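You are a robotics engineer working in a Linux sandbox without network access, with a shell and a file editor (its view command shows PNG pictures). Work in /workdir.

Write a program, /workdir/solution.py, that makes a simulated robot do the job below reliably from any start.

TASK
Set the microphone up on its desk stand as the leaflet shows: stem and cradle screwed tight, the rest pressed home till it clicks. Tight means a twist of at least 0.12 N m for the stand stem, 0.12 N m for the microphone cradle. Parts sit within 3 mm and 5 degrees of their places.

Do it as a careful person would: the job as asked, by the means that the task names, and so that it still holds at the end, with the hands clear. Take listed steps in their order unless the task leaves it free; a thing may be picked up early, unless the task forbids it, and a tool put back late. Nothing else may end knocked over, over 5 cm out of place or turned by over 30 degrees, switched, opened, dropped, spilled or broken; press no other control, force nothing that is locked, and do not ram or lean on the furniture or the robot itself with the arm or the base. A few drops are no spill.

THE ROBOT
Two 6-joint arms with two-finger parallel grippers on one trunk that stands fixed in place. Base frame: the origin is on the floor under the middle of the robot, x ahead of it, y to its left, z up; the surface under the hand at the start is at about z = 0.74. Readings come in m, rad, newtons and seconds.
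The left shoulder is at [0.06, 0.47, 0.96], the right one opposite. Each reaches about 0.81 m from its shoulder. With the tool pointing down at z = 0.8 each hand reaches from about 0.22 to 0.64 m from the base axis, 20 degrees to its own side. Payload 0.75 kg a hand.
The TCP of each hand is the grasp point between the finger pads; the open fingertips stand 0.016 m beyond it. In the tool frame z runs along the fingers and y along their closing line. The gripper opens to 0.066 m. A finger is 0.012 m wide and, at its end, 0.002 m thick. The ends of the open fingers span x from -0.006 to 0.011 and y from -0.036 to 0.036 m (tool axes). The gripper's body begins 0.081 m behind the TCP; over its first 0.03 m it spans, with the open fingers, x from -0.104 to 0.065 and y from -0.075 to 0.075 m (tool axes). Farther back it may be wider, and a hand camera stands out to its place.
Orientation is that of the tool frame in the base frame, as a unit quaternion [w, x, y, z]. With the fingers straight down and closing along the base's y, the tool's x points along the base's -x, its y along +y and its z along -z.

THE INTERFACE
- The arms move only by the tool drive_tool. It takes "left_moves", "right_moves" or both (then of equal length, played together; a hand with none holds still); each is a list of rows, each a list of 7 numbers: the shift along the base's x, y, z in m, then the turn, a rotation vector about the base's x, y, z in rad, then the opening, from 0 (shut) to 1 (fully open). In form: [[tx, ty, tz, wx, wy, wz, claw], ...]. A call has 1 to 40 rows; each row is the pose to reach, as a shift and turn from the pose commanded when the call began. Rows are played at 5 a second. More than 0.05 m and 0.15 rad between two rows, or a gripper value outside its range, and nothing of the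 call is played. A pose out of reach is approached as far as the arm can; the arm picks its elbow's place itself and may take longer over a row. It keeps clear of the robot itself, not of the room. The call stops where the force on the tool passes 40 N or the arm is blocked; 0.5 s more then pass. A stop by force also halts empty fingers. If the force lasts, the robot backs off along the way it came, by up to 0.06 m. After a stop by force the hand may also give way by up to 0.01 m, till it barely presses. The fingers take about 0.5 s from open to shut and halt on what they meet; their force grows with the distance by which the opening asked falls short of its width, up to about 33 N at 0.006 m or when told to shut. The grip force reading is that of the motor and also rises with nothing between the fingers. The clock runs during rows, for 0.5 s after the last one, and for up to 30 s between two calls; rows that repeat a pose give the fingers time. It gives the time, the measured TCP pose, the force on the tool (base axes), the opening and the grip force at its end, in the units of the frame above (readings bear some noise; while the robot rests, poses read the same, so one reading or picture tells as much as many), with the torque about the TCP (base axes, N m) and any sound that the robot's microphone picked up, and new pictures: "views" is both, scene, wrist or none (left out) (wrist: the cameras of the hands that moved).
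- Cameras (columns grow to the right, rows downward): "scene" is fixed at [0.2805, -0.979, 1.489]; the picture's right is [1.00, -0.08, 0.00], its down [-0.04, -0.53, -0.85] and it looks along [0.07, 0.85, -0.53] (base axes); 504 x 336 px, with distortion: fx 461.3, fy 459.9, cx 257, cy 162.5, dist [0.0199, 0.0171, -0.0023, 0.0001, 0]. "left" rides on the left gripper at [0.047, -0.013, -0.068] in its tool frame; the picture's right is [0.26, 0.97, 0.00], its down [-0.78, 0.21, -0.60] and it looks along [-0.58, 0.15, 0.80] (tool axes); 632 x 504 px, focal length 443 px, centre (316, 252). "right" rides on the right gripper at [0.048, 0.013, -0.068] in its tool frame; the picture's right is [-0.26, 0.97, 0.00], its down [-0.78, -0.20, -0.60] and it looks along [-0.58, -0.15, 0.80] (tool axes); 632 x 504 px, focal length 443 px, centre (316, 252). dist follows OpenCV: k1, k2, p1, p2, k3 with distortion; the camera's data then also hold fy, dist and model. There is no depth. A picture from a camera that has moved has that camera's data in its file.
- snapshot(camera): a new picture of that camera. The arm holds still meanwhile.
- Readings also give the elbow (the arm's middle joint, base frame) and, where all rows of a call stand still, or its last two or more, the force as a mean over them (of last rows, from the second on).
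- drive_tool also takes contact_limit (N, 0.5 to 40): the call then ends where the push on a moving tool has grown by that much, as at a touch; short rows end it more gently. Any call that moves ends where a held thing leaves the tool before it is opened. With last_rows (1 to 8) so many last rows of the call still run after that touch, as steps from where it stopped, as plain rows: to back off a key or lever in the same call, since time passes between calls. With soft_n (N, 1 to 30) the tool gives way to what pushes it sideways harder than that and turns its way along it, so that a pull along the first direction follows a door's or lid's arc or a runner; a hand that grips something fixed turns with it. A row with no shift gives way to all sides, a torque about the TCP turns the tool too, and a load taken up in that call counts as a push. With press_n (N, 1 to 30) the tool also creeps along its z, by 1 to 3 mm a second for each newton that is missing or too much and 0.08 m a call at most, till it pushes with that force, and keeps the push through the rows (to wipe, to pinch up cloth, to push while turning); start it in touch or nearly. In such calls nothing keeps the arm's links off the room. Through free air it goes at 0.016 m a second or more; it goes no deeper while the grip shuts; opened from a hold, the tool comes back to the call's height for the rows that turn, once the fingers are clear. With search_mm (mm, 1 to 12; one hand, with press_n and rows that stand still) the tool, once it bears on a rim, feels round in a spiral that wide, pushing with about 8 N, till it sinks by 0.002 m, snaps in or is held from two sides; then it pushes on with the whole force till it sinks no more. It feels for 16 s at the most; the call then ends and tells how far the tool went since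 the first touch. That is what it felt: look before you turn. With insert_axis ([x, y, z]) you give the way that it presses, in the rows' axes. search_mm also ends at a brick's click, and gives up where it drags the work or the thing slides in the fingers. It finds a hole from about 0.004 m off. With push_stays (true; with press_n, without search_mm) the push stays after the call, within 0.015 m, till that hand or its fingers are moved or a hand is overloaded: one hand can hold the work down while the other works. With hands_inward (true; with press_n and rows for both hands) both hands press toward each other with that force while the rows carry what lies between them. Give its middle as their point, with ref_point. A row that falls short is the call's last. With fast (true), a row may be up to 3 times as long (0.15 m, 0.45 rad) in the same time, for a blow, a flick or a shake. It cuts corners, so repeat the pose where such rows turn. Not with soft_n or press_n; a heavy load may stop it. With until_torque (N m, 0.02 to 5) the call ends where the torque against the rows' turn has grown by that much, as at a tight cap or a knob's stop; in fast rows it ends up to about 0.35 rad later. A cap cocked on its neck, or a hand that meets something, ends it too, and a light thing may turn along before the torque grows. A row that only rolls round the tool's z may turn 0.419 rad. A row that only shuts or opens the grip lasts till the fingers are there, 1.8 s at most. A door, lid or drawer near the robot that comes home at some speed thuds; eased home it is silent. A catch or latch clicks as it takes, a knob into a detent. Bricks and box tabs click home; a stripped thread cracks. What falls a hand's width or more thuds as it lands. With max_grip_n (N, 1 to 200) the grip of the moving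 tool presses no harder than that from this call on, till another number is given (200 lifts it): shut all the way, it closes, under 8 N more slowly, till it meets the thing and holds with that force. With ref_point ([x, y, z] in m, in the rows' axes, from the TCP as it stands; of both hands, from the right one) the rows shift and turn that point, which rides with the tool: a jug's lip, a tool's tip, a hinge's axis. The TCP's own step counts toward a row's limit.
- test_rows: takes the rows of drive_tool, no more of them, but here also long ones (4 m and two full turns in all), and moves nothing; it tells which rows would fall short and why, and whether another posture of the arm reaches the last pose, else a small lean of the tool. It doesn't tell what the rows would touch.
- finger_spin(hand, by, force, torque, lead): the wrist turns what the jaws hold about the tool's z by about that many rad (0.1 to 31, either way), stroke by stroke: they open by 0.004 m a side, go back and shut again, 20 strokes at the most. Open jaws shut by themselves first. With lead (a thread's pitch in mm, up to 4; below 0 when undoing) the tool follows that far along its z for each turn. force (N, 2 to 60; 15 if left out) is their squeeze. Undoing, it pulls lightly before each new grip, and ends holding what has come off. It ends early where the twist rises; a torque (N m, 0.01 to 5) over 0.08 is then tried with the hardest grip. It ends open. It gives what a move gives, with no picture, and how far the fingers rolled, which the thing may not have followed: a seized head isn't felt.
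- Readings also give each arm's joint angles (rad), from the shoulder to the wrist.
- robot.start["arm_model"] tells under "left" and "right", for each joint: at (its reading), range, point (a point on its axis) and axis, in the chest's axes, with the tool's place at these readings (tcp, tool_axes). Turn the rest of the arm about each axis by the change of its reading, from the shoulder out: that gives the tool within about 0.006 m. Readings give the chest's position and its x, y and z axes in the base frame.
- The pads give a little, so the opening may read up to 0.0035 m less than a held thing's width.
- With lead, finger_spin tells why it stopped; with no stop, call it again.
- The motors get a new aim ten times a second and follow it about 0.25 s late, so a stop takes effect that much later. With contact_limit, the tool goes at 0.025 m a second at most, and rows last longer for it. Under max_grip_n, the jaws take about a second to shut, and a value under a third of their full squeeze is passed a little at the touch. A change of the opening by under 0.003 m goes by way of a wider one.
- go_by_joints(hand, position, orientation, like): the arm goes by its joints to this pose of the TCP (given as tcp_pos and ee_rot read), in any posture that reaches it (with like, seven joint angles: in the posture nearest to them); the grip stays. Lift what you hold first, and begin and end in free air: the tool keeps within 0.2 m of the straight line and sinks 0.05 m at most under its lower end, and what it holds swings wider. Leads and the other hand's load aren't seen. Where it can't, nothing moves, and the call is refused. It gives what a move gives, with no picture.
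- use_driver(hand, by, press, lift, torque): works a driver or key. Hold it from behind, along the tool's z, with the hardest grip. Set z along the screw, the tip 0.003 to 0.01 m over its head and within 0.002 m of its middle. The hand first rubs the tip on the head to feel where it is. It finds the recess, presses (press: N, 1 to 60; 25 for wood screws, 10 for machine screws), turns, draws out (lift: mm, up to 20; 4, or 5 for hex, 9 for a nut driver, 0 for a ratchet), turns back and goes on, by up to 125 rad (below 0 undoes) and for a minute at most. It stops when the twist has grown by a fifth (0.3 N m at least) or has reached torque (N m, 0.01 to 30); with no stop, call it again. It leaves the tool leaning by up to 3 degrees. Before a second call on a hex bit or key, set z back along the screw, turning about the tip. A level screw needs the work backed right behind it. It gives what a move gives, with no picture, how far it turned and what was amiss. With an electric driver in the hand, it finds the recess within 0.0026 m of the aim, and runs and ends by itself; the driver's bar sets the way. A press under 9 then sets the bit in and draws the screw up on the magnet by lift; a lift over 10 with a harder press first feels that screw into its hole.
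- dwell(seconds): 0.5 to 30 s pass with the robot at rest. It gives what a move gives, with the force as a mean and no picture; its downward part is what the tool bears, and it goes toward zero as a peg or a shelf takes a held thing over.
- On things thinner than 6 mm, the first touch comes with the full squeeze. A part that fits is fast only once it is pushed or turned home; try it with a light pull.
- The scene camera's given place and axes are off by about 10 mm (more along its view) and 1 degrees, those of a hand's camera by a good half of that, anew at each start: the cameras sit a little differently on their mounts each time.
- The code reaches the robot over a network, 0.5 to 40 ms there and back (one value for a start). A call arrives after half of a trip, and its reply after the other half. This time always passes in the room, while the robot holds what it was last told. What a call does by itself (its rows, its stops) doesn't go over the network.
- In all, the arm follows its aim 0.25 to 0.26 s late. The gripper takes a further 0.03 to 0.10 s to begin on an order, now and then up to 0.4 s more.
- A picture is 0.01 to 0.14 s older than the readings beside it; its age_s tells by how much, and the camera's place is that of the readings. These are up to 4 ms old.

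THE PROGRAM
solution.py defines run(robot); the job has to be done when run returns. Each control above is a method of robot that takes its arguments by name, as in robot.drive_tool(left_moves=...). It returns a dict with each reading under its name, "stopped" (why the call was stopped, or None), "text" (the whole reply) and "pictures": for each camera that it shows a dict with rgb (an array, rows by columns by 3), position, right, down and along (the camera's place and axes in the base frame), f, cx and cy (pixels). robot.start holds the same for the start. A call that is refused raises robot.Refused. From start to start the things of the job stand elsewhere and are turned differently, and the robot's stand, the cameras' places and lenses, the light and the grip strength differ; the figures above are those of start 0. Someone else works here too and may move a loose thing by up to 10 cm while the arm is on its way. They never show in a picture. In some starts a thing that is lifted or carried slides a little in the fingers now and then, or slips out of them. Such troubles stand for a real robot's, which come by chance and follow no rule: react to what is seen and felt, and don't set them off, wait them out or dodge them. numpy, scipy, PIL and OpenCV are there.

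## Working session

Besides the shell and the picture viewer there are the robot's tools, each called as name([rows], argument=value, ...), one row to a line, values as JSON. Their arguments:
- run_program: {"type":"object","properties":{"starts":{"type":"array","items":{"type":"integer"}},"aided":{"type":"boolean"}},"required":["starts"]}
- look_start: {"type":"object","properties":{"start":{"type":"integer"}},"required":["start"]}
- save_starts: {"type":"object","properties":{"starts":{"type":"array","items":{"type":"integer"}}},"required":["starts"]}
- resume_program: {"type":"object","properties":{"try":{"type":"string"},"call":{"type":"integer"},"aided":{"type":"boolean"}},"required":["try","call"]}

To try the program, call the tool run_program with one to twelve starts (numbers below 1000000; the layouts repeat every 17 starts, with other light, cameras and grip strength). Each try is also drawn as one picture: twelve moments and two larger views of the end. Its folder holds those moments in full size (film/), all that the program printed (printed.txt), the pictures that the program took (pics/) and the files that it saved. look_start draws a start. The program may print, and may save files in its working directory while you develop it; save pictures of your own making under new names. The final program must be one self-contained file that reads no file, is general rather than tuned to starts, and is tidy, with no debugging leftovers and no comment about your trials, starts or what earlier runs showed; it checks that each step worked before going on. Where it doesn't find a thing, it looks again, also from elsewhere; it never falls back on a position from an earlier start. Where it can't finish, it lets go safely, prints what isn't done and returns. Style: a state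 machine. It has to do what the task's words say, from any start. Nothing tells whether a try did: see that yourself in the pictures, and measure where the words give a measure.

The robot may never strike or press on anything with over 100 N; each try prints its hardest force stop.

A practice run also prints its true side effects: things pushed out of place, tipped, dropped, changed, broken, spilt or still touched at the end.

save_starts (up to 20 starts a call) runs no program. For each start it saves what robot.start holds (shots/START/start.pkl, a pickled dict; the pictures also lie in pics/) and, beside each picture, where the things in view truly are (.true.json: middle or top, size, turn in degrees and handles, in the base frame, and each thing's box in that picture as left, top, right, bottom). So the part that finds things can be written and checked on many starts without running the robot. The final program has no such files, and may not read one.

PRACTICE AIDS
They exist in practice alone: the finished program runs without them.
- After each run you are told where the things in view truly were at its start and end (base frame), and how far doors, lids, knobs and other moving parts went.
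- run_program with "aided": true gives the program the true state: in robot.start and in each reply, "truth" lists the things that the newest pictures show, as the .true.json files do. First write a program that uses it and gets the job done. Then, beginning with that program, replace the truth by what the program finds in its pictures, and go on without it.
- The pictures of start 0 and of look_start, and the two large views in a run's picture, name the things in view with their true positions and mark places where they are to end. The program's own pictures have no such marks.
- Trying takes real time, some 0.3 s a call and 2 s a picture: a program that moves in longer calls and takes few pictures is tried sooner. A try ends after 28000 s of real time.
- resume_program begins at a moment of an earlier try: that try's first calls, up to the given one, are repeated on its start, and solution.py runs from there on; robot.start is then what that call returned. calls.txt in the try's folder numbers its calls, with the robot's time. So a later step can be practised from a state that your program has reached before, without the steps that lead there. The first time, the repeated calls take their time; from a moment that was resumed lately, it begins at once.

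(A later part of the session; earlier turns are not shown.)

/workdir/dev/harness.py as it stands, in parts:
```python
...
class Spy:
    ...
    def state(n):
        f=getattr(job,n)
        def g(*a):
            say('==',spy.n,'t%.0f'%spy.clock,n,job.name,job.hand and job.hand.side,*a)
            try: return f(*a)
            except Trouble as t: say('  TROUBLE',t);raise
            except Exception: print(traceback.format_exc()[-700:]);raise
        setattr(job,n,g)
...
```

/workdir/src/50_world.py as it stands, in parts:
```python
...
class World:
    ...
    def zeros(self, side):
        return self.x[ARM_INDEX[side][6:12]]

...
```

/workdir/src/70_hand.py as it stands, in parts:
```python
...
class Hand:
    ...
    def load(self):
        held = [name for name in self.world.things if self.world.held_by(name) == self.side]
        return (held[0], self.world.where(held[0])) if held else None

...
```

View /workdir/m1.png

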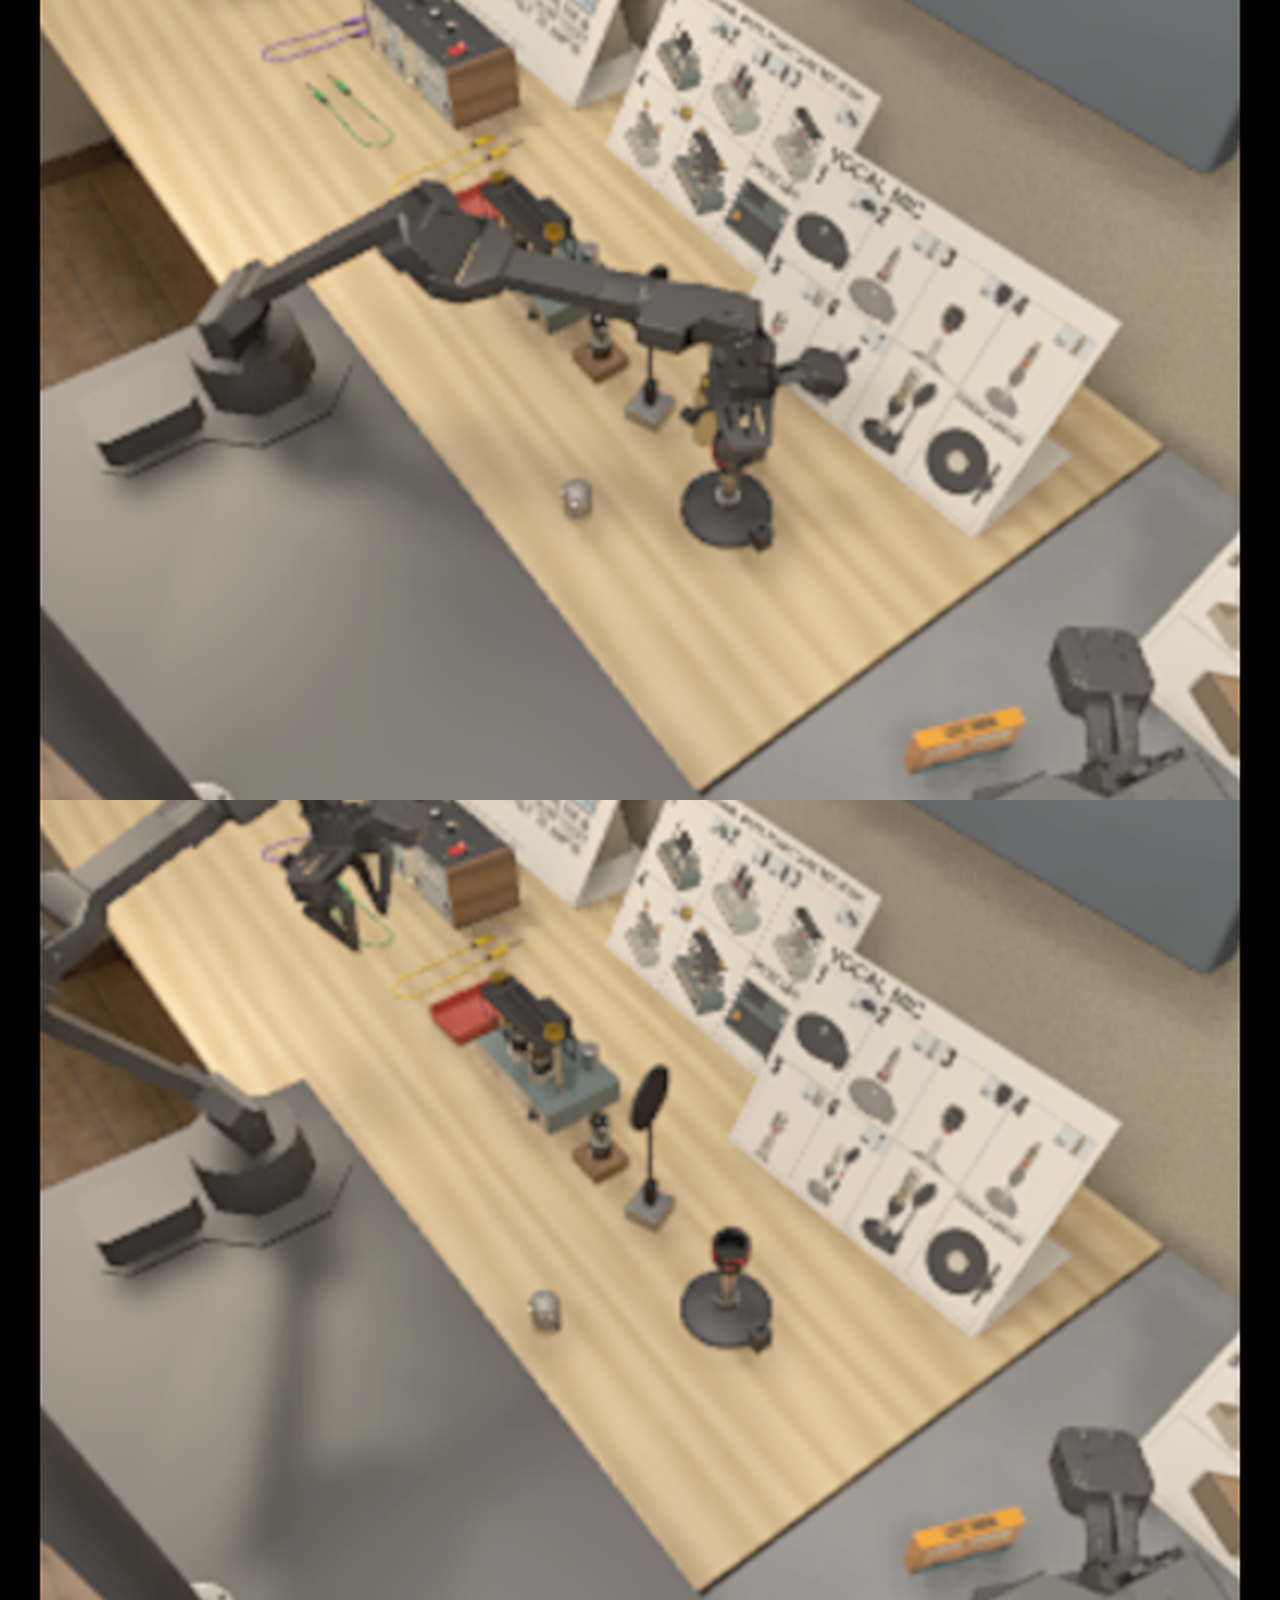

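View /workdir/m2.png

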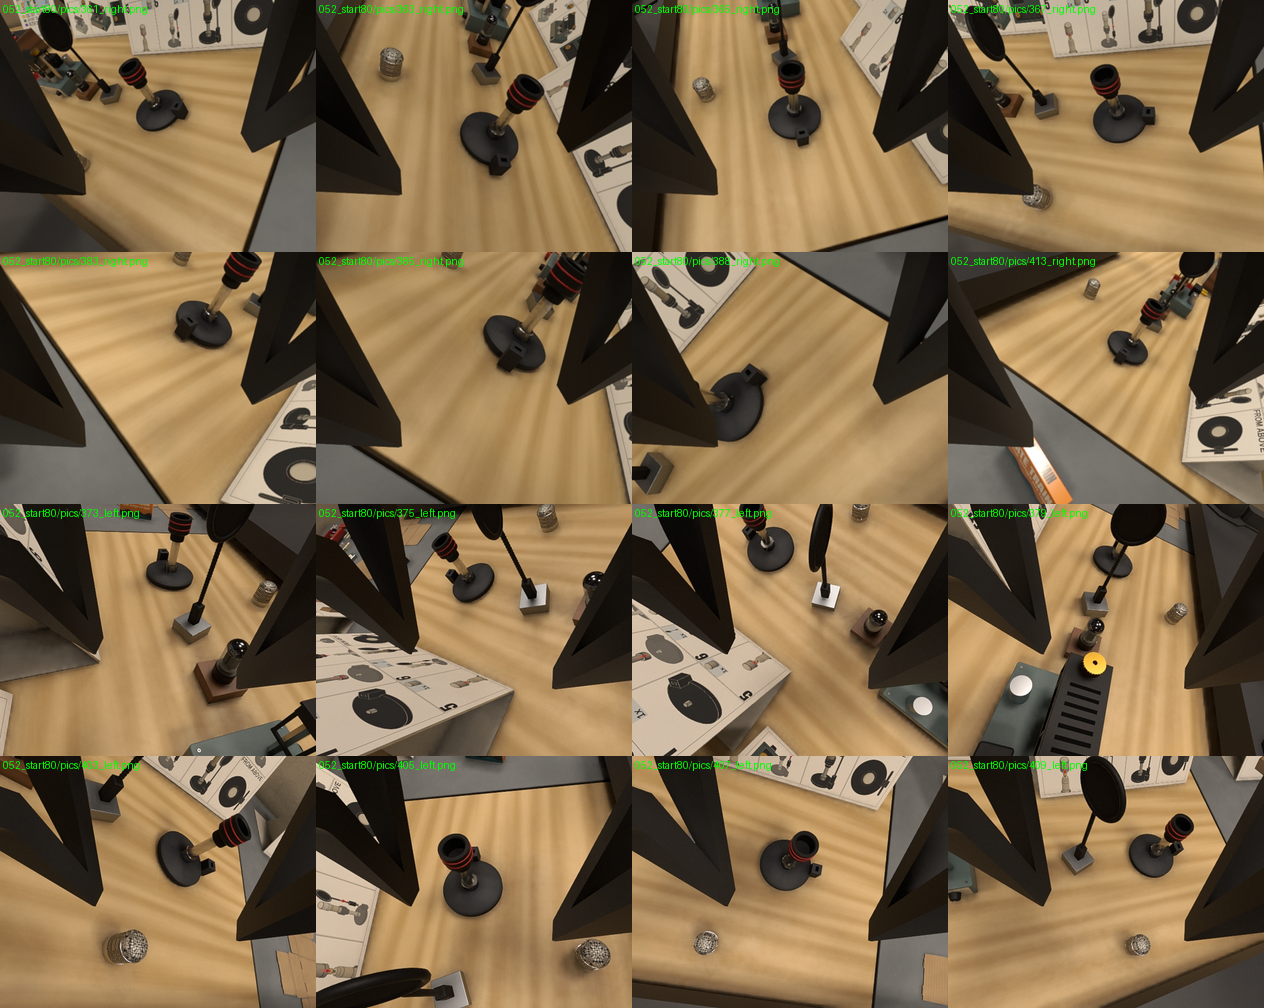

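```bash
cd /workdir; cat > solution.py <<'EOF'
import numpy as np
def run(robot):
    def show(r):
        print(r.get('clock'),r.get('heard'),[(t['name'][-6:],t['centre'],t.get('tilt')) for t in r.get('truth') or [] if t['name'] in('microphone body','mesh grille')])
    show(robot.start)
    for i in range(8):
        show(robot.snapshot(camera='scene'))
        show(robot.dwell(seconds=0.5))
EOF
```

```text
(no output)
```

resume_program(try="052_start80", call=303, aided=true)

```text
start 80: the program ran to its end; ended at 576 s after 16 calls; force stops 0; side effects: mic body is still touched; picture: runs/053_start80/film.png
truly, at the start (base frame, m): stand stem middle [0.315, 0.055, 0.78], turned -27.0 degrees; microphone cradle middle [0.561, -0.055, 0.763], turned -27.0 degrees; microphone body middle [0.483, 0.14, 0.799], turned 121.0 degrees; mesh grille middle [0.292, 0.14, 0.766], turned 41.0 degrees; pop shield middle [0.451, 0.211, 0.869], turned -67.0 degrees; thumb nut middle [0.456, 0.427, 0.892], turned -90.0 degrees; new valve middle [0.45, 0.32, 0.791], turned -90.0 degrees; valve guard middle [0.456, 0.495, 0.859], turned -90.0 degrees; milky valve middle [0.456, 0.469, 0.828], turned -90.0 degrees; valve holder middle [0.45, 0.32, 0.751], turned -90.0 degrees; shield holder middle [0.451, 0.211, 0.752], turned -67.0 degrees; preamp gain knob middle [0.413, 0.431, 0.764], turned to -140.0 degrees (shut -140.0, open 140.0); stand base middle [0.44, 0.022, 0.758], turned -90.0 degrees; thumb nut middle [0.456, 0.563, 0.892], turned -90.0 degrees; valve middle [0.456, 0.521, 0.828], turned -90.0 degrees; valve preamp middle [0.48, 0.495, 0.817], turned -90.0 degrees
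truly, at the end (base frame, m): stand stem middle [0.434, 0.036, 0.801], turned -31.0 degrees; microphone cradle middle [0.434, 0.036, 0.854], turned 0.0 degrees; microphone body middle [0.082, 0.358, 0.752], turned -29.0 degrees; mesh grille middle [0.253, 0.148, 0.766], turned 45.0 degrees; pop shield middle [0.451, 0.211, 0.869], turned -67.0 degrees; stand base middle [0.434, 0.028, 0.758], turned -89.0 degrees; shield holder middle [0.451, 0.211, 0.752], turned -67.0 degrees; new valve middle [0.45, 0.32, 0.791], turned -90.0 degrees; valve holder middle [0.45, 0.32, 0.751], turned -90.0 degrees; leaflet middle [0.723, 0.05, 0.873], turned -86.0 degrees; thumb nut middle [0.456, 0.427, 0.892], turned -90.0 degrees; preamp gain knob middle [0.413, 0.431, 0.764], turned to -140.0 degrees (shut -140.0, open 140.0); milky valve middle [0.456, 0.469, 0.828], turned -90.0 degrees; brown mailer left outer wall middle [0.265, -0.454, 0.741], turned to -0.0 degrees (shut 90.0, open 0.0); brown mailer left wall top middle [0.265, -0.413, 0.741], turned to 0.0 degrees (shut 90.0, open 0.0); brown mailer left back ear middle [0.358, -0.47, 0.741], turned to 0.0 degrees (shut 90.0, open 0.0)
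truly, parts that move: preamp gain knob turns from -140 (shut) to 140 (open) degrees: -140 at the start, -140 to -140 on the way, -140 at the end; brown mailer left outer wall turns from 90 (shut) to 0 (open) degrees: -0 at the start, -0 to -0 on the way, -0 at the end; brown mailer left wall top turns from 90 (shut) to 0 (open) degrees: 0 at the start, 0 to 0 on the way, 0 at the end; brown mailer left back ear turns from 90 (shut) to 0 (open) degrees: 0 at the start, 0 to 0 on the way, 0 at the end
567.1 None [('e body', [0.222, 0.266, 0.755], 90), ('grille', [0.253, 0.148, 0.766], 0)]
None None [('e body', [0.218, 0.268, 0.755], 90), ('grille', [0.253, 0.148, 0.766], 0)]
568.2 None [('e body', [0.082, 0.358, 0.752], 96), ('grille', [0.253, 0.148, 0.766], 0)]
None None [('e body', [0.082, 0.358, 0.752], 96), ('grille', [0.253, 0.148, 0.766], 0)]
569.3 None [('e body', [0.082, 0.358, 0.752], 96), ('grille', [0.253, 0.148, 0.766], 0)]
None None [('e body', [0.082, 0.358, 0.752], 96), ('grille', [0.253, 0.148, 0.766], 0)]
570.3 None [('e body', [0.082, 0.358, 0.752], 96), ('grille', [0.253, 0.148, 0.766], 0)]
None None [('e body', [0.082, 0.358, 0.752], 96), ('grille', [0.253, 0.148, 0.766], 0)]
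571.4 None [('e body', [0.082, 0.358, 0.752], 96), ('grille', [0.253, 0.148, 0.766], 0)]
None None [('e body', [0.082, 0.358, 0.752], 96), ('grille', [0.253, 0.148, 0.766], 0)]
572.5 None [('e body', [0.082, 0.358, 0.752], 96), ('grille', [0.253, 0.148, 0.766], 0)]
None None [('e body', [0.082, 0.358, 0.752], 96), ('grille', [0.253, 0.148, 0.766], 0)]
573.5 None [('e body', [0.082, 0.358, 0.752], 96), ('grille', [0.253, 0.148, 0.766], 0)]
None None [('e body', [0.082, 0.358, 0.752], 96), ('grille', [0.253, 0.148, 0.766], 0)]
574.6 None [('e body', [0.082, 0.358, 0.752], 96), ('grille', [0.253, 0.148, 0.766], 0)]
None None [('e body', [0.082, 0.358, 0.752], 96), ('grille', [0.253, 0.148, 0.766], 0)]
575.7 None [('e body', [0.082, 0.358, 0.752], 96), ('grille', [0.253, 0.148, 0.766], 0)]
```

```bash
cd /workdir; cat > solution.py <<'EOF'
import numpy as np, cv2, pickle
def run(robot):
    S=pickle.load(open('/workdir/runs/052_start80/state.pkl','rb')) if False else None
    rows=np.array(ROWS)
    def show(r):
        print(r.get('clock'),r.get('left_tcp_pos'),r.get('left_gripper_width'),r.get('left_finger_force'),r.get('heard'),r.get('stopped'),[(t['centre'],t.get('tilt')) for t in r.get('truth') or [] if t['name'] in('microphone body',)])
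    R=lambda v:cv2.Rodrigues(np.array(v,float))[0]
    last=np.zeros(7)
    for i in range(0,20,2):
        out=[[*(r[:3]-last[:3]),*cv2.Rodrigues(R(r[3:6])@R(last[3:6]).T)[0].ravel(),0] for r in rows[i:i+2]]
        last=rows[i+1]
        r=robot.drive_tool(left_moves=np.array(out).tolist(),views='both');show(r)
        if r['stopped']: break
EOF
python - <<'EOF'
import pickle
S=pickle.load(open('/workdir/runs/052_start80/state.pkl','rb'))
open('/workdir/solution.py','a').write('ROWS=%r\n'%S['log'][302][1]['left_moves'])
EOF
```

```text
(no output)
```

resume_program(try="052_start80", call=302, aided=true)

```text
start 80: the program ran to its end; ended at 574 s after 10 calls; force stops 0; side effects: mic body is still touched; picture: runs/054_start80/film.png
truly, at the start (base frame, m): stand stem middle [0.315, 0.055, 0.78], turned -27.0 degrees; microphone cradle middle [0.561, -0.055, 0.763], turned -27.0 degrees; microphone body middle [0.483, 0.14, 0.799], turned 121.0 degrees; mesh grille middle [0.292, 0.14, 0.766], turned 41.0 degrees; pop shield middle [0.451, 0.211, 0.869], turned -67.0 degrees; thumb nut middle [0.456, 0.427, 0.892], turned -90.0 degrees; new valve middle [0.45, 0.32, 0.791], turned -90.0 degrees; valve guard middle [0.456, 0.495, 0.859], turned -90.0 degrees; milky valve middle [0.456, 0.469, 0.828], turned -90.0 degrees; valve holder middle [0.45, 0.32, 0.751], turned -90.0 degrees; shield holder middle [0.451, 0.211, 0.752], turned -67.0 degrees; preamp gain knob middle [0.413, 0.431, 0.764], turned to -140.0 degrees (shut -140.0, open 140.0); stand base middle [0.44, 0.022, 0.758], turned -90.0 degrees; thumb nut middle [0.456, 0.563, 0.892], turned -90.0 degrees; valve middle [0.456, 0.521, 0.828], turned -90.0 degrees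; valve preamp middle [0.48, 0.495, 0.817], turned -90.0 degrees
truly, at the end (base frame, m): stand stem middle [0.434, 0.036, 0.801], turned -31.0 degrees; microphone cradle middle [0.434, 0.036, 0.854], turned 0.0 degrees; microphone body middle [0.449, 0.077, 0.909], turned 20.0 degrees; mesh grille middle [0.292, 0.14, 0.766], turned 41.0 degrees; pop shield middle [0.451, 0.211, 0.869], turned -67.0 degrees; stand base middle [0.434, 0.028, 0.758], turned -89.0 degrees; shield holder middle [0.451, 0.211, 0.752], turned -67.0 degrees; leaflet middle [0.723, 0.05, 0.873], turned -86.0 degrees; new valve middle [0.45, 0.32, 0.791], turned -90.0 degrees; valve holder middle [0.45, 0.32, 0.751], turned -90.0 degrees; thumb nut middle [0.456, 0.427, 0.892], turned -90.0 degrees; brown mailer left outer wall middle [0.265, -0.454, 0.741], turned to -0.0 degrees (shut 90.0, open 0.0); brown mailer left wall top middle [0.265, -0.413, 0.741], turned to 0.0 degrees (shut 90.0, open 0.0); brown mailer left back ear middle [0.358, -0.47, 0.741], turned to 0.0 degrees (shut 90.0, open 0.0); brown mailer left inner wall middle [0.265, -0.373, 0.741], turned to 0.0 degrees (shut 90.0, open 0.0); brown mailer back wall middle [0.359, -0.58, 0.741], turned to -0.0 degrees (shut 90.0, open 0.0)
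truly, parts that move: preamp gain knob turns from -140 (shut) to 140 (open) degrees: -140 at the start, -140 to -140 on the way, -140 at the end; brown mailer left outer wall turns from 90 (shut) to 0 (open) degrees: -0 at the start, -0 to -0 on the way, -0 at the end; brown mailer left wall top turns from 90 (shut) to 0 (open) degrees: 0 at the start, 0 to 0 on the way, 0 at the end; brown mailer left back ear turns from 90 (shut) to 0 (open) degrees: 0 at the start, 0 to 0 on the way, 0 at the end; brown mailer left inner wall turns from 90 (shut) to 0 (open) degrees: 0 at the start, 0 to 0 on the way, 0 at the end; brown mailer back wall turns from 90 (shut) to 0 (open) degrees: -0 at the start, -0 to -0 on the way, -0 at the end
564.8 [0.4791, 0.1342, 0.8458] 0.0286 32.9 None None [([0.48, 0.14, 0.836], 2)]
565.8 [0.4757, 0.1251, 0.8585] 0.0302 0.9 None None [([0.476, 0.132, 0.819], 3)]
567.2 [0.4736, 0.1161, 0.8699] 0.0229 32.2 None None [([0.471, 0.124, 0.822], 4)]
568.2 [0.4714, 0.1085, 0.8827] 0.0229 32.5 None None [([0.467, 0.117, 0.834], 5)]
569.2 [0.4693, 0.0992, 0.896] 0.0229 32.5 None None [([0.464, 0.108, 0.848], 7)]
570.1 [0.4662, 0.092, 0.9092] 0.0229 32.5 None None [([0.46, 0.102, 0.861], 8)]
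571.1 [0.4622, 0.0841, 0.9227] 0.0229 32.3 None None [([0.456, 0.094, 0.874], 8)]
572.2 [0.4584, 0.0768, 0.9391] 0.0229 32.4 None None [([0.453, 0.088, 0.89], 7)]
573.2 [0.4531, 0.0688, 0.9523] 0.0229 33.3 None None [([0.449, 0.08, 0.903], 7)]
574.1 [0.4524, 0.066, 0.9593] 0.0229 32.9 None None [([0.449, 0.077, 0.909], 6)]
```

```bash
cd /workdir; cat > dev/slip.py <<'EOF'
import pickle,glob,numpy as np,re
for f in sorted(glob.glob('runs/*/state.pkl')):
    try: L=pickle.load(open(f,'rb'))['log']
    except Exception as e: continue
    claw={'left':1,'right':1};w0={}
    for i,(n,k,r) in enumerate(L):
        for s in claw:
            if s+'_moves' in k and k[s+'_moves']:
                c=k[s+'_moves'][-1][6]
                if c!=0: w0.pop(s,None)
                claw[s]=c
            w=r.get(s+'_gripper_width')
            if w is None or claw[s]!=0: continue
            F=r.get(s+'_finger_force')
            if s in w0 and (abs(w-w0[s])>0.0008 or F<15): print(f,i+1,s,w0[s],w,F,r.get('stopped'))
            w0[s]=w
EOF
python dev/slip.py | awk '{print}' | cut -c1-150 | tail -70; ls runs | wc -l; ls runs/*/state.pkl | wc -l
```

```text
runs/043_start28/state.pkl 102 right 0.0271 0.0262 33.1 None
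runs/043_start30/state.pkl 91 left 0.0269 0.026 27.9 None
runs/043_start30/state.pkl 150 left 0.0269 0.026 27.4 None
runs/043_start30/state.pkl 167 left 0.0272 0.026 27.7 None
runs/044_start32/state.pkl 89 right 0.0268 0.026 31.0 None
runs/044_start32/state.pkl 106 right 0.0268 0.026 31.0 None
runs/044_start32/state.pkl 124 right 0.0268 0.026 28.1 None
runs/044_start35/state.pkl 73 left 0.0273 0.026 30.0 None
runs/044_start35/state.pkl 93 left 0.0273 0.026 30.3 None
runs/044_start35/state.pkl 110 left 0.0273 0.0265 30.6 None
runs/044_start35/state.pkl 149 left 0.0273 0.026 29.6 stopped in row 19 (left hand): the torque grew by the amount asked; the commanded pose is now th
runs/044_start36/state.pkl 71 left 0.0268 0.026 33.6 None
runs/044_start36/state.pkl 98 left 0.0268 0.026 32.4 None
runs/044_start40/state.pkl 121 right 0.0273 0.0264 21.2 None
runs/044_start40/state.pkl 179 right 0.0273 0.0264 20.4 stopped in row 6 (right hand): the torque grew by the amount asked; the commanded pose is now 
runs/044_start40/state.pkl 439 right 0.0053 0.0037 21.2 None
runs/045_start42/state.pkl 99 left 0.027 0.0261 27.4 None
runs/045_start44/state.pkl 75 right 0.027 0.026 33.0 None
runs/045_start44/state.pkl 92 right 0.0268 0.026 33.0 None
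runs/045_start45/state.pkl 101 right 0.0271 0.0262 27.1 None
runs/045_start47/state.pkl 43 right 0.0166 0.0 24.1 stopped in row 9 (right hand): the held thing left the tool; the commanded pose is now the measure
runs/046_start50/state.pkl 57 left 0.0169 0.0185 0.5 None
runs/046_start50/state.pkl 59 left 0.0185 0.0 15.6 stopped in row 11 (left hand): the held thing left the tool; the commanded pose is now the measured
runs/046_start50/state.pkl 185 right 0.0273 0.0263 18.6 None
runs/046_start50/state.pkl 194 right 0.0273 0.0263 21.0 None
runs/046_start50/state.pkl 202 right 0.0273 0.0263 20.9 stopped in row 11 (right hand): the torque grew by the amount asked; the commanded pose is now
runs/046_start55/state.pkl 138 right 0.0271 0.0262 33.1 stopped in row 18 (right hand): the torque grew by the amount asked; the commanded pose is now
runs/046_start57/state.pkl 138 right 0.0269 0.026 33.8 None
runs/047_start58/state.pkl 180 right 0.0263 0.0255 33.0 None
runs/047_start59/state.pkl 96 left 0.0271 0.0261 32.1 None
runs/047_start60/state.pkl 88 right 0.0274 0.0262 20.5 None
runs/047_start60/state.pkl 103 right 0.0274 0.0262 19.3 None
runs/047_start60/state.pkl 136 right 0.0274 0.0262 18.8 stopped in row 19 (right hand): the torque grew by the amount asked; the commanded pose is now
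runs/047_start63/state.pkl 372 left 0.0053 0.0032 33.5 None
runs/047_start67/state.pkl 90 right 0.0268 0.026 33.0 None
runs/047_start67/state.pkl 99 right 0.0268 0.026 33.1 None
runs/047_start67/state.pkl 108 right 0.0268 0.026 33.2 None
runs/048_start65/state.pkl 136 left 0.0272 0.0262 33.5 stopped in row 16 (left hand): the torque grew by the amount asked; the commanded pose is now t
runs/048_start65/state.pkl 258 left 0.0272 0.0262 32.9 stopped in row 7 (left hand): the torque grew by the amount asked; the commanded pose is now th
runs/048_start68/state.pkl 71 left 0.0273 0.0261 26.8 None
runs/048_start68/state.pkl 89 left 0.027 0.0261 25.8 None
runs/048_start68/state.pkl 107 left 0.027 0.0261 26.1 None
runs/048_start68/state.pkl 149 left 0.027 0.0261 26.3 None
runs/048_start69/state.pkl 79 left 0.0269 0.026 32.9 None
runs/048_start69/state.pkl 97 left 0.0271 0.026 33.0 None
runs/048_start69/state.pkl 126 left 0.0271 0.026 33.1 None
runs/048_start69/state.pkl 145 left 0.0269 0.026 30.4 stopped in row 14 (left hand): the torque grew by the amount asked; the commanded pose is now th
runs/048_start71/state.pkl 189 right 0.0273 0.0262 21.2 stopped in row 3 (right hand): the torque grew by the amount asked; the commanded pose is now 
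runs/049_start0/state.pkl 128 left 0.0268 0.026 33.1 None
runs/050_start13/state.pkl 84 left 0.0273 0.0262 23.6 None
runs/050_start13/state.pkl 103 left 0.0271 0.0262 23.1 None
runs/050_start13/state.pkl 122 left 0.0274 0.0262 22.9 None
runs/050_start13/state.pkl 144 left 0.0272 0.0263 23.2 None
runs/050_start13/state.pkl 161 left 0.0271 0.0262 22.7 stopped in row 21 (left hand): the torque grew by the amount asked; the commanded pose is now t
runs/052_start74/state.pkl 85 right 0.0272 0.026 27.3 None
runs/052_start74/state.pkl 103 right 0.0272 0.0262 28.0 None
runs/052_start74/state.pkl 123 right 0.0273 0.026 30.9 None
runs/052_start74/state.pkl 139 right 0.0272 0.0262 28.1 None
runs/052_start75/state.pkl 94 right 0.0274 0.0262 20.4 stopped in row 17 (right hand): the torque grew by the amount asked; the commanded pose is now 
runs/052_start75/state.pkl 116 right 0.0271 0.0262 18.6 None
runs/052_start75/state.pkl 132 right 0.0271 0.0262 18.2 None
runs/052_start75/state.pkl 141 right 0.0274 0.0262 20.4 None
runs/052_start75/state.pkl 185 right 0.0276 0.0265 19.8 None
runs/052_start75/state.pkl 194 right 0.0276 0.0265 17.7 stopped in row 5 (right hand): the torque grew by the amount asked; the commanded pose is now 
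runs/052_start76/state.pkl 103 left 0.027 0.0259 31.2 None
runs/052_start78/state.pkl 74 right 0.0273 0.0262 29.4 None
runs/052_start78/state.pkl 172 right 0.0273 0.0262 33.5 stopped in row 23 (right hand): the torque grew by the amount asked; the commanded pose is now
runs/052_start78/state.pkl 370 right 0.0359 0.0348 30.4 None
runs/052_start80/state.pkl 303 left 0.0286 0.0 26.4 stopped in row 11 (left hand): the held thing left the tool; the commanded pose is now the measure
runs/052_start81/state.pkl 325 right 0.0288 0.0145 32.6 None
134
98
```

```bash
cd /workdir; cat src/50_world.py
```

```text
# ---------------------------------------------------------------- what is known of the arms and the things

ARM_ERROR = np.r_[4 * MM, 4 * MM, 4 * MM, 0.006, 0.006, 0.01,
                  np.radians([0.8, 0.6, 0.7, 2.5, 1.6, 2.5]),
                  5 * MM, 5 * MM, 7 * MM, 0.008, 0.008, 0.008]
ARM_INDEX = {"left": np.arange(18), "right": np.arange(18, 36)}
VIEW_ERROR = np.array([0.25 * MM] * 3 + [0.0006] * 3)
SEEN, CLEARLY_SEEN, SURELY_SEEN = 0.22, 0.34, 0.45
DECISIVE = 9
FRESH = np.array([7, 7, 0.2, 0.25, 0.25, 3])


def doubt(across, up=0.1 * MM, lean=0.001, yaw=0.001):
    """How far off a pose may be, along and about its own axes."""
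    return np.array([across, across, up, lean, lean, yaw])


ON_TABLE, ON_STAND, IN_HAND, HELD_OUT, FALLEN = "on the table", "on the stand", "in a hand", "held out", "fallen"
UNREST = {
    ON_TABLE: doubt(1.5 * MM, 0.5 * MM, 0.004, 0.012),
    ON_STAND: doubt(1.2 * MM, 2 * MM, 0.006),
    IN_HAND: doubt(1.2 * MM, 1.5 * MM, 0.012, 0.03),
    HELD_OUT: doubt(2 * MM, 3 * MM, 0.02, 0.05),
    FALLEN: doubt(2 * MM, 0.5 * MM, 0.012, 0.04),
}
SHIFTS = {
    ON_TABLE: grid(*[range(-8, 9, 4)] * 2, [0]) * MM,
    ON_STAND: grid(*[[-4, 0, 4]] * 2, range(-8, 9, 4)) * MM,
    IN_HAND: np.vstack([grid(*[[-3, 0, 3]] * 2, [-4, 0]), grid([0], [0], range(-50, 10, 4))]) * MM,
    HELD_OUT: grid(*[range(-8, 9, 4)] * 2, range(-12, 13, 4)) * MM,
    FALLEN: grid(*[range(-10, 11, 4)] * 2, [0]) * MM,
}
SWIVELS = pose(R=spin(2, np.linspace(-0.3, 0.3, 8)))
SLIDES = np.array([pose(PAD + (x, 0, z), spin(1, angle)) @ pose(-PAD)
                   for x, z, angle in grid([-0.005, 0, 0.005], [0, 0.005], [-0.36, -0.24, -0.12, 0.12, 0.24, 0.36])])


@dataclass(eq=False)
class Spot:
    """A pose that a thing kept for a while: in the room, or in the axes of the tool on one side."""
    guess: np.ndarray
    index: np.ndarray
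    rest: str
    side: str


class World:
    """A joint estimate of both arms' errors (stand, joint zeros, camera mount) and of the things' poses."""

    def __init__(self):
        self.views, self.mounts = [], {}
        self.forget()

    def forget(self):
        self.x, self.spread = np.zeros(36), np.tile(ARM_ERROR, 2)
        self.things, self.lost = {}, {}
        for view in self.views:
            view.sightings, view.block = {}, None

    def stand(self, side):
        return pose(SHOULDER[side]) @ twist(self.x[ARM_INDEX[side][:6]]) @ pose(-SHOULDER[side])

    def zeros(self, side):
        return self.x[ARM_INDEX[side][6:12]]

    def tool(self, side, q):
        return self.stand(side) @ chain(side, q + self.zeros(side))[0]

    def joints(self, side, T, near=np.zeros(6)):
        return solve_joints(side, inverse(self.stand(side)) @ T, near) - self.zeros(side)

    def mount(self, side):
        return self.mounts[side] @ twist(self.x[ARM_INDEX[side][12:]])

    def camera(self, view):
        return self.tool(view.side, view.q) @ view.on_tool @ twist(self.x[ARM_INDEX[view.side][12:]])

    def new_spot(self, T, rest, side, spread):
        if rest in (ON_TABLE, ON_STAND):
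            T = pose([*T[:2, 3], TABLE if rest == ON_TABLE else T[2, 3]], spin(2, yaw_of(T)))
        self.x, self.spread = np.r_[self.x, np.zeros(6)], np.r_[self.spread, UNREST[rest] * spread]
        return Spot(T, len(self.x) - 6 + np.arange(6), rest, side)

    def put(self, name, T, rest=ON_TABLE, side=None, spread=1.0):
        """Gives a thing a spot of its own: level and at its middle if it has fallen, between the pads if it is held."""
        spot = {FALLEN: pose(SHAPES[name].middle(T)), IN_HAND: T @ pose(pad_height(inverse(T)) * Z)}.get(rest, T)
        self.things[name] = self.new_spot(spot, rest, side, spread), inverse(spot) @ T

    def fix(self, name, to, offset):
        self.things[name] = self.things[to][0], offset

    def group(self, name):
        """A thing and all that is fixed together with it, each with its pose in their spot's axes."""
        return {other: offset for other, (spot, offset) in self.things.items() if spot is self.things[name][0]}

    def renew(self, name, T, spread=1.0):
        """Gives a thing's whole group a new spot."""
        old = self.things[name][0]
        spot = self.new_spot(T, old.rest, old.side, spread)
        self.things.update({other: (spot, offset) for other, offset in self.group(name).items()})
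        return spot

    def lose(self, name, place):
        """Forgets a thing's group, except where it was last and how it hangs together."""
        group = self.group(name)
        self.lost[name] = place, {other: inverse(group[name]) @ offset for other, offset in group.items()}
        for other in group:
            del self.things[other]

    def spot_pose(self, spot):
        return spot.guess @ twist(self.x[spot.index])

    def where(self, name):
        """A thing's pose in the room, or in the tool's axes while it is held."""
        spot, offset = self.things[name]
        return self.spot_pose(spot) @ offset

    def rest(self, name):
        return self.things[name][0].rest if name in self.things else None

    def held_by(self, name):
        return self.things[name][0].side

    def solids(self, without=()):
        standing = [name for name in self.things if name not in without and not self.held_by(name)]
        return Solids.join(SHAPES[name].solids.placed(self.where(name)) for name in standing)

    def add(self, view):
        self.mounts.setdefault(view.side, view.on_tool)
        view.mask_fingers(self.mount(view.side))
        self.views.append(view)
        for old in self.views[-25:-24]:
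            old.maps = {}
        return view

    def linearise(self, view, tolerance):
        """A view's share of the normal equations, with the view's own small pose error taken out."""
        side = view.side
        camera, mount, stand = self.camera(view), self.mount(side), self.stand(side)
        _, points, axes = chain(side, view.q + self.zeros(side))
        moves = np.hstack([adjoint(pose(SHOULDER[side])),
                           adjoint(stand) @ np.hstack([np.cross(points, axes), axes]).T, adjoint(camera)])
        spots = [spot for spot in view.sightings if spot]
        index = np.concatenate([ARM_INDEX[side]] + [spot.index for spot in spots])
        H = np.diag(np.r_[np.zeros(len(index)), VIEW_ERROR ** -2])
        g = np.zeros(len(H))
        for spot, seen in view.sightings.items():
            J = np.zeros((6, len(H)))
            T = self.spot_pose(spot) if spot else pose()
            if spot and not spot.side:
                J[:, :18] = -adjoint(inverse(T)) @ moves
                J[:, -6:] = J[:, 12:18]
                T = inverse(camera) @ T
            else:
                T = inverse(mount) @ T
                J[:, 12:18] = -adjoint(inverse(T))
            if spot:
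                first = 18 + 6 * spots.index(spot)
                J[:, first:first + 6] = np.eye(6)
            d = untwist(inverse(seen.T) @ T)
            seen.misfit = (d - seen.best) @ seen.H @ (d - seen.best)
            weight = 1 / (1 + seen.misfit / tolerance)
            H += weight * J.T @ seen.H @ J
            g += weight * J.T @ (seen.b - seen.H @ d)
        share = H[:-6, -6:] @ np.linalg.inv(H[-6:, -6:])
        return index, H[:-6, :-6] - share @ H[-6:, :-6], g[:-6] - share @ g[-6:], self.x[index]

    def solve(self, tolerance=60.0):
        H, g = np.diag(self.spread ** -2), -self.x / self.spread ** 2
        for view in self.views:
            if not view.block or np.abs(self.x[view.block[0]] - view.block[3]).max() > 0.001:
                view.block = self.linearise(view, tolerance)
            index, block, pull, at = view.block
            H[np.ix_(index, index)] += block
            g[index] += pull - block @ (self.x[index] - at)
        self.x = self.x + np.linalg.solve(H, g)

    def before_camera(self, view, name):
        """The pose of a thing's spot in a camera's axes."""
        spot = self.things[name][0]
        return inverse(self.mount(view.side) if spot.side else self.camera(view)) @ self.spot_pose(spot)

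    def edges(self, view, name, T):
        """The edges that a thing's group shows when its spot is at T before the camera, in the spot's axes."""
        mount, group = self.mount(view.side), self.group(name)
        places = {other: (T if other in group else self.before_camera(view, other)) @ offset
                  for other, (spot, offset) in self.things.items() if spot.side in (None, view.side)}
        solids = {other: SHAPES[other].solids.placed(place) for other, place in places.items()}
        edges = []
        for member, offset in group.items():
            points, tangents, kinds = SHAPES[member].outline(inverse(T @ offset)[:3, 3])
            near = apply(T @ offset, points)
            others = Solids.join(solid for other, solid in solids.items() if other != member)
            seen = ~(others.hides(np.zeros(3), near) | fingers_hide(view.width, mount[:3, 3], apply(mount, near)))
            edges.append((apply(offset, points[seen]), tangents[seen] @ offset[:3, :3].T, kinds[seen]))
        return [np.concatenate(x) for x in zip(*edges)]

    def follow(self, view, name, T, reaches, loose):
        """Pulls a spot before the camera on to the edges in one picture. Returns the last Sighting or None."""
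        seen, start = None, T
        for reach in reaches:
            seen = view.measure(T, *self.edges(view, name, T), reach, loose, untwist(inverse(T) @ start))
            if not seen:
                break
            T = seen.pose
        return seen

    def observe(self, views, reaches=(5, 4, 3)):
        """Fits all things that stand in the room to the views and updates the estimate."""
        standing = {spot: name for name, (spot, _) in self.things.items() if not spot.side}
        for reach in reaches:
            for view in views:
                view.sightings, view.block = {}, None
                for spot, name in standing.items():
                    T = self.before_camera(view, name)
                    far = reach * np.linalg.norm(T[:3, 3]) / view.focal
                    seen = self.follow(view, name, T, [reach], doubt(far, far, 0.02, 0.05))
                    if seen and seen.quality > SEEN:
                        view.sightings[spot] = seen
            self.solve()

    def in_view(self, view, name):
        T = self.before_camera(view, name)
        pixels, _, usable = view.edge_pixels(T, *self.edges(view, name, T)[:2])
        return (usable & ((pixels > 8) & (pixels < view.size - 8)).all(1)).sum() >= 40

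    def quality(self, view, name):
        """How well a thing's edges show in a view about where it is believed to be (None if out of sight)."""
        seen = self.follow(view, name, self.before_camera(view, name), (5, 3), doubt(0.5 * MM, 0.3 * MM, 0.003, 0.01))
        return seen.quality if seen and seen.count >= 30 else None

    def shows(self, views, name):
        """The usual quality of a thing in those views that have it in sight, or None."""
        qualities = [quality for view in views if (quality := self.quality(view, name)) is not None]
        return np.median(qualities) / SHAPES[name].plain if qualities else None

    def likely_poses(self, view, name):
        """Poses before the camera to which a thing's spot may have been shifted, turned or have slid in the fingers."""
        spot, expected = self.things[name][0], self.before_camera(view, name)
        poses = [expected @ pose(SHIFTS[spot.rest])]
        if name == "base":
            poses.append(expected @ SWIVELS)
        if spot.side:
            poses.append(inverse(self.mount(spot.side)) @ SLIDES @ self.spot_pose(spot))
        return np.vstack(poses)

    def refit(self, view, name):
        """Fits a thing anew to a close view, also some way off where it is expected. Returns whether it shows."""
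        spot, expected = self.things[name][0], self.before_camera(view, name)
        loose, camera = UNREST[spot.rest], self.spot_pose(spot) @ inverse(expected)
        guess = spot.guess if spot.rest == IN_HAND else self.spot_pose(spot)

        def merit(seen):
            off = untwist(inverse(expected) @ seen.pose) / loose
            return seen.support - min(off @ off / 3, DECISIVE)

        def ranked(starts, reaches):
            fits = (self.follow(view, name, T, reaches, loose) for T in starts)
            return sorted(filter(None, fits), key=merit, reverse=True)

        rough = ranked(self.likely_poses(view, name), (12, 7))[:4]
        fits = ranked([expected] + [seen.pose for seen in rough], (7, 5, 3))
        if not fits or fits[0].quality < SEEN:
            return False
        best = fits[0]
        moved = best.surprise(inverse(camera) @ guess, loose) > (16 if spot.side else 36)
        spot = self.renew(name, camera @ best.pose if moved else guess)
        self.x[spot.index] = untwist(inverse(spot.guess) @ camera @ best.pose)
        view.sightings[spot], view.block = best, None
        self.solve()
        return True

    def fit_mount(self, views):
        """Finds where a camera sits from the fingers, which stay put in its pictures while all else moves."""
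        stack = np.array([view.rgb for view in views])
        light = stack.max((0, 3))
        dark = cv2.morphologyEx(np.uint8(light < 0.55 * np.percentile(light, 75)), cv2.MORPH_OPEN, round_kernel(3))
        plain = np.full_like(stack[0], 200)
        for contour in sorted(cv2.findContours(dark, cv2.RETR_EXTERNAL, cv2.CHAIN_APPROX_SIMPLE)[0],
                              key=cv2.contourArea)[-2:]:
            cv2.fillConvexPoly(plain, cv2.convexHull(contour), (30, 30, 30))
        still = self.add(copy.copy(views[-1]))
        for image, reaches in ((plain, (70, 50, 30, 20, 10, 6)), (stack.mean(0), (4, 3))):
            still.rgb, still.maps = image, {}
            for reach in reaches:
                mount = self.mount(still.side)
                seen = still.measure(inverse(mount), *still.finger_outline(mount), reach, ARM_ERROR[12:] * 2)
                still.sightings, still.block = {None: seen}, None
                self.solve(np.inf)
        for view in views:
            view.mask_fingers(self.mount(view.side))
        return seen.quality > 0.3

    def spot_disc(self, view):
        """Looks for the base as a dark disc on the wood, which works while the camera's pose is still rough."""
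        step, corner = 0.004, np.array([0.15, -0.5, TABLE + 0.006])
        cells = corner + step * grid(np.arange(150), np.arange(250), [0])
        back = inverse(self.camera(view))
        pixels = view.project(apply(back, cells))
        wood, shown = view.lookup(view.wood(), pixels)
        red = view.lookup(view.rgb[..., 0], pixels)[0]
        dark = ~wood & (red < 0.75 * np.median(red[wood & shown]) if (wood & shown).any() else False)
        wood, dark, shown = (np.float32(x & shown).reshape(150, 250) for x in (wood, dark, shown))
        radius = np.hypot(*np.mgrid[-20:21, -20:21]) * step
        best, found = 0.6, None
        for scale in (0.86, 0.93, 1.0, 1.07, 1.15):
            score = 1.0
            for image, inner, outer in ((dark, 0.035, 0.055), (wood, 0.061, 0.07)):
                kernel = np.float32((radius > inner * scale) & (radius < outer * scale))
                share = [cv2.filter2D(x, -1, kernel / kernel.sum(), borderType=cv2.BORDER_CONSTANT)
                         for x in (image, shown)]
                score = score * share[0] / np.maximum(share[1], 0.7)
            if score.max() > best:
                best, found = score.max(), back @ pose(cells[score.argmax()] - 0.006 * scale * Z)
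                found[:3, 3] /= scale
        if found is None:
            return None
        mount = self.mount(view.side)
        for reach in (10, 8, 6, 4, 3, 3):
            edges = SHAPES["disc"].outline(inverse(found)[:3, 3])
            shown = ~fingers_hide(view.width, mount[:3, 3], apply(mount @ found, edges[0]))
            seen = view.measure(found, *(x[shown] for x in edges), reach, doubt(0.01, 0.01, 0.03))
            if not seen:
                return None
            found = seen.pose
        return seen if seen.quality > 0.5 and seen.count > 50 else None

    def anchor(self, views):
        """A first correction of the arms from the base's disc alone. Returns the views that agree on it."""
        discs = {view: seen for view in views if (seen := self.spot_disc(view))}
        if len(discs) < 4:
            return []
        middle = np.median([(self.camera(view) @ seen.T)[:3, 3] for view, seen in discs.items()], 0)
        self.put("base", pose(middle), spread=FRESH * [5, 5, 1, 1, 1, 0.01])
        for view, seen in discs.items():
            view.sightings = {self.things["base"][0]: seen}
        for tolerance in (1e4, 3e3, 1e3, 300, 100, 30, 30):
            for view in discs:
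                view.block = None
            self.solve(tolerance)
        return [view for view, seen in discs.items() if seen.misfit < 150]

    def scan(self, shape, views, poses, reach):
        """How well the views show a shape's edges at each of some poses with about the same axes."""
        total, count = np.zeros(len(poses)), np.zeros(len(poses))
        tiles = np.round((poses[:, :2, 3] - poses[:, :2, 3].mean(0)) / 0.07) @ [1000, 1]
        for view in views:
            before = inverse(self.camera(view)) @ poses
            for tile in np.unique(tiles):
                inside = np.flatnonzero(tiles == tile)
                T = pose(before[inside, :3, 3].mean(0), before[0, :3, :3])
                if (np.abs(view.project(T[:3, 3]) - view.centre) > view.size * 0.8).any():
                    continue
                points, tangents, _ = shape.outline(inverse(T)[:3, 3])
                _, normals, usable = view.edge_pixels(T, points, tangents)
                keep = np.flatnonzero(usable)
                keep = keep[np.linspace(0, len(keep) - 1, min(len(keep), 70)).astype(int)]
                pixels = view.project(apply(np.float32(before[inside]), np.float32(points[keep])))
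                edge, shown = view.lookup(view.edge_maps(reach), pixels, direction_bin(normals[keep]))
                total[inside] += (edge * shown).sum(1) / max(len(keep), 1) / 100
                count[inside] += shown.sum(1) / max(len(keep), 1)
        return total / (count + 0.15 * len(views))

    def free_places(self, middle, span, step):
        """Points within span of the middle on which a thing may rest: on the free table or on the base."""
        cells = middle * [1, 1, 0] + grid(*(np.arange(-s, s + 1e-6, step) for s in span), [TABLE])
        solids = self.solids()
        cells[solids.distance(cells + DISC_TOP / 2 * Z) < 0, 2] += DISC_TOP
        room = solids.distance(cells + 0.01 * Z)
        return cells[room >= min(0.008, room.max())]

    def search(self, shape, views, stances, cells, reach=3, count=1):
        """The few unlike poses, of all stances at all cells, at which the views show a shape best."""
        poses = shifted(stances[:, None], cells)
        scores = np.array([self.scan(shape, views, row, reach) for row in poses])
        best = []
        for _ in range(count):
            best.append(poses.reshape(-1, 4, 4)[scores.argmax()])
            scores[np.abs((poses - best[-1])[..., :3, 2:] * [0.03, 1]).max((2, 3)) < 0.02] = -1
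        return best

    def polish(self, shape, views, T, random):
        """Improves the rough pose of a resting thing by random trials in ever smaller steps."""
        middle, lean = pose(shape.height / 2 * Z), min(0.15, 0.02 / shape.height)
        level, solids = (T @ middle)[2, 2:], self.solids()
        for size in np.geomspace(1, 0.12, 14):
            step = random.normal(size=(6, 200)) * np.linspace(0, 1.5 * size, 200)
            R = spin(0, lean * step[3]) @ spin(1, lean * step[4]) @ spin(2, 0.3 * bool(shape.tubes) * step[5])
            trials = T @ middle @ pose(0.007 * step[:3].T, R) @ inverse(middle)
            raised = np.abs((trials @ middle)[:, 2, 2:] - level) @ [0.2, 3] * (0.2 if shape.tubes else 1)
            sunk = solids.distance((trials @ middle)[:, :3, 3]) < 0
            T = trials[np.argmax(self.scan(shape, views, trials, 5 if size > 0.4 else 3) - raised - sunk)]
        return T
```

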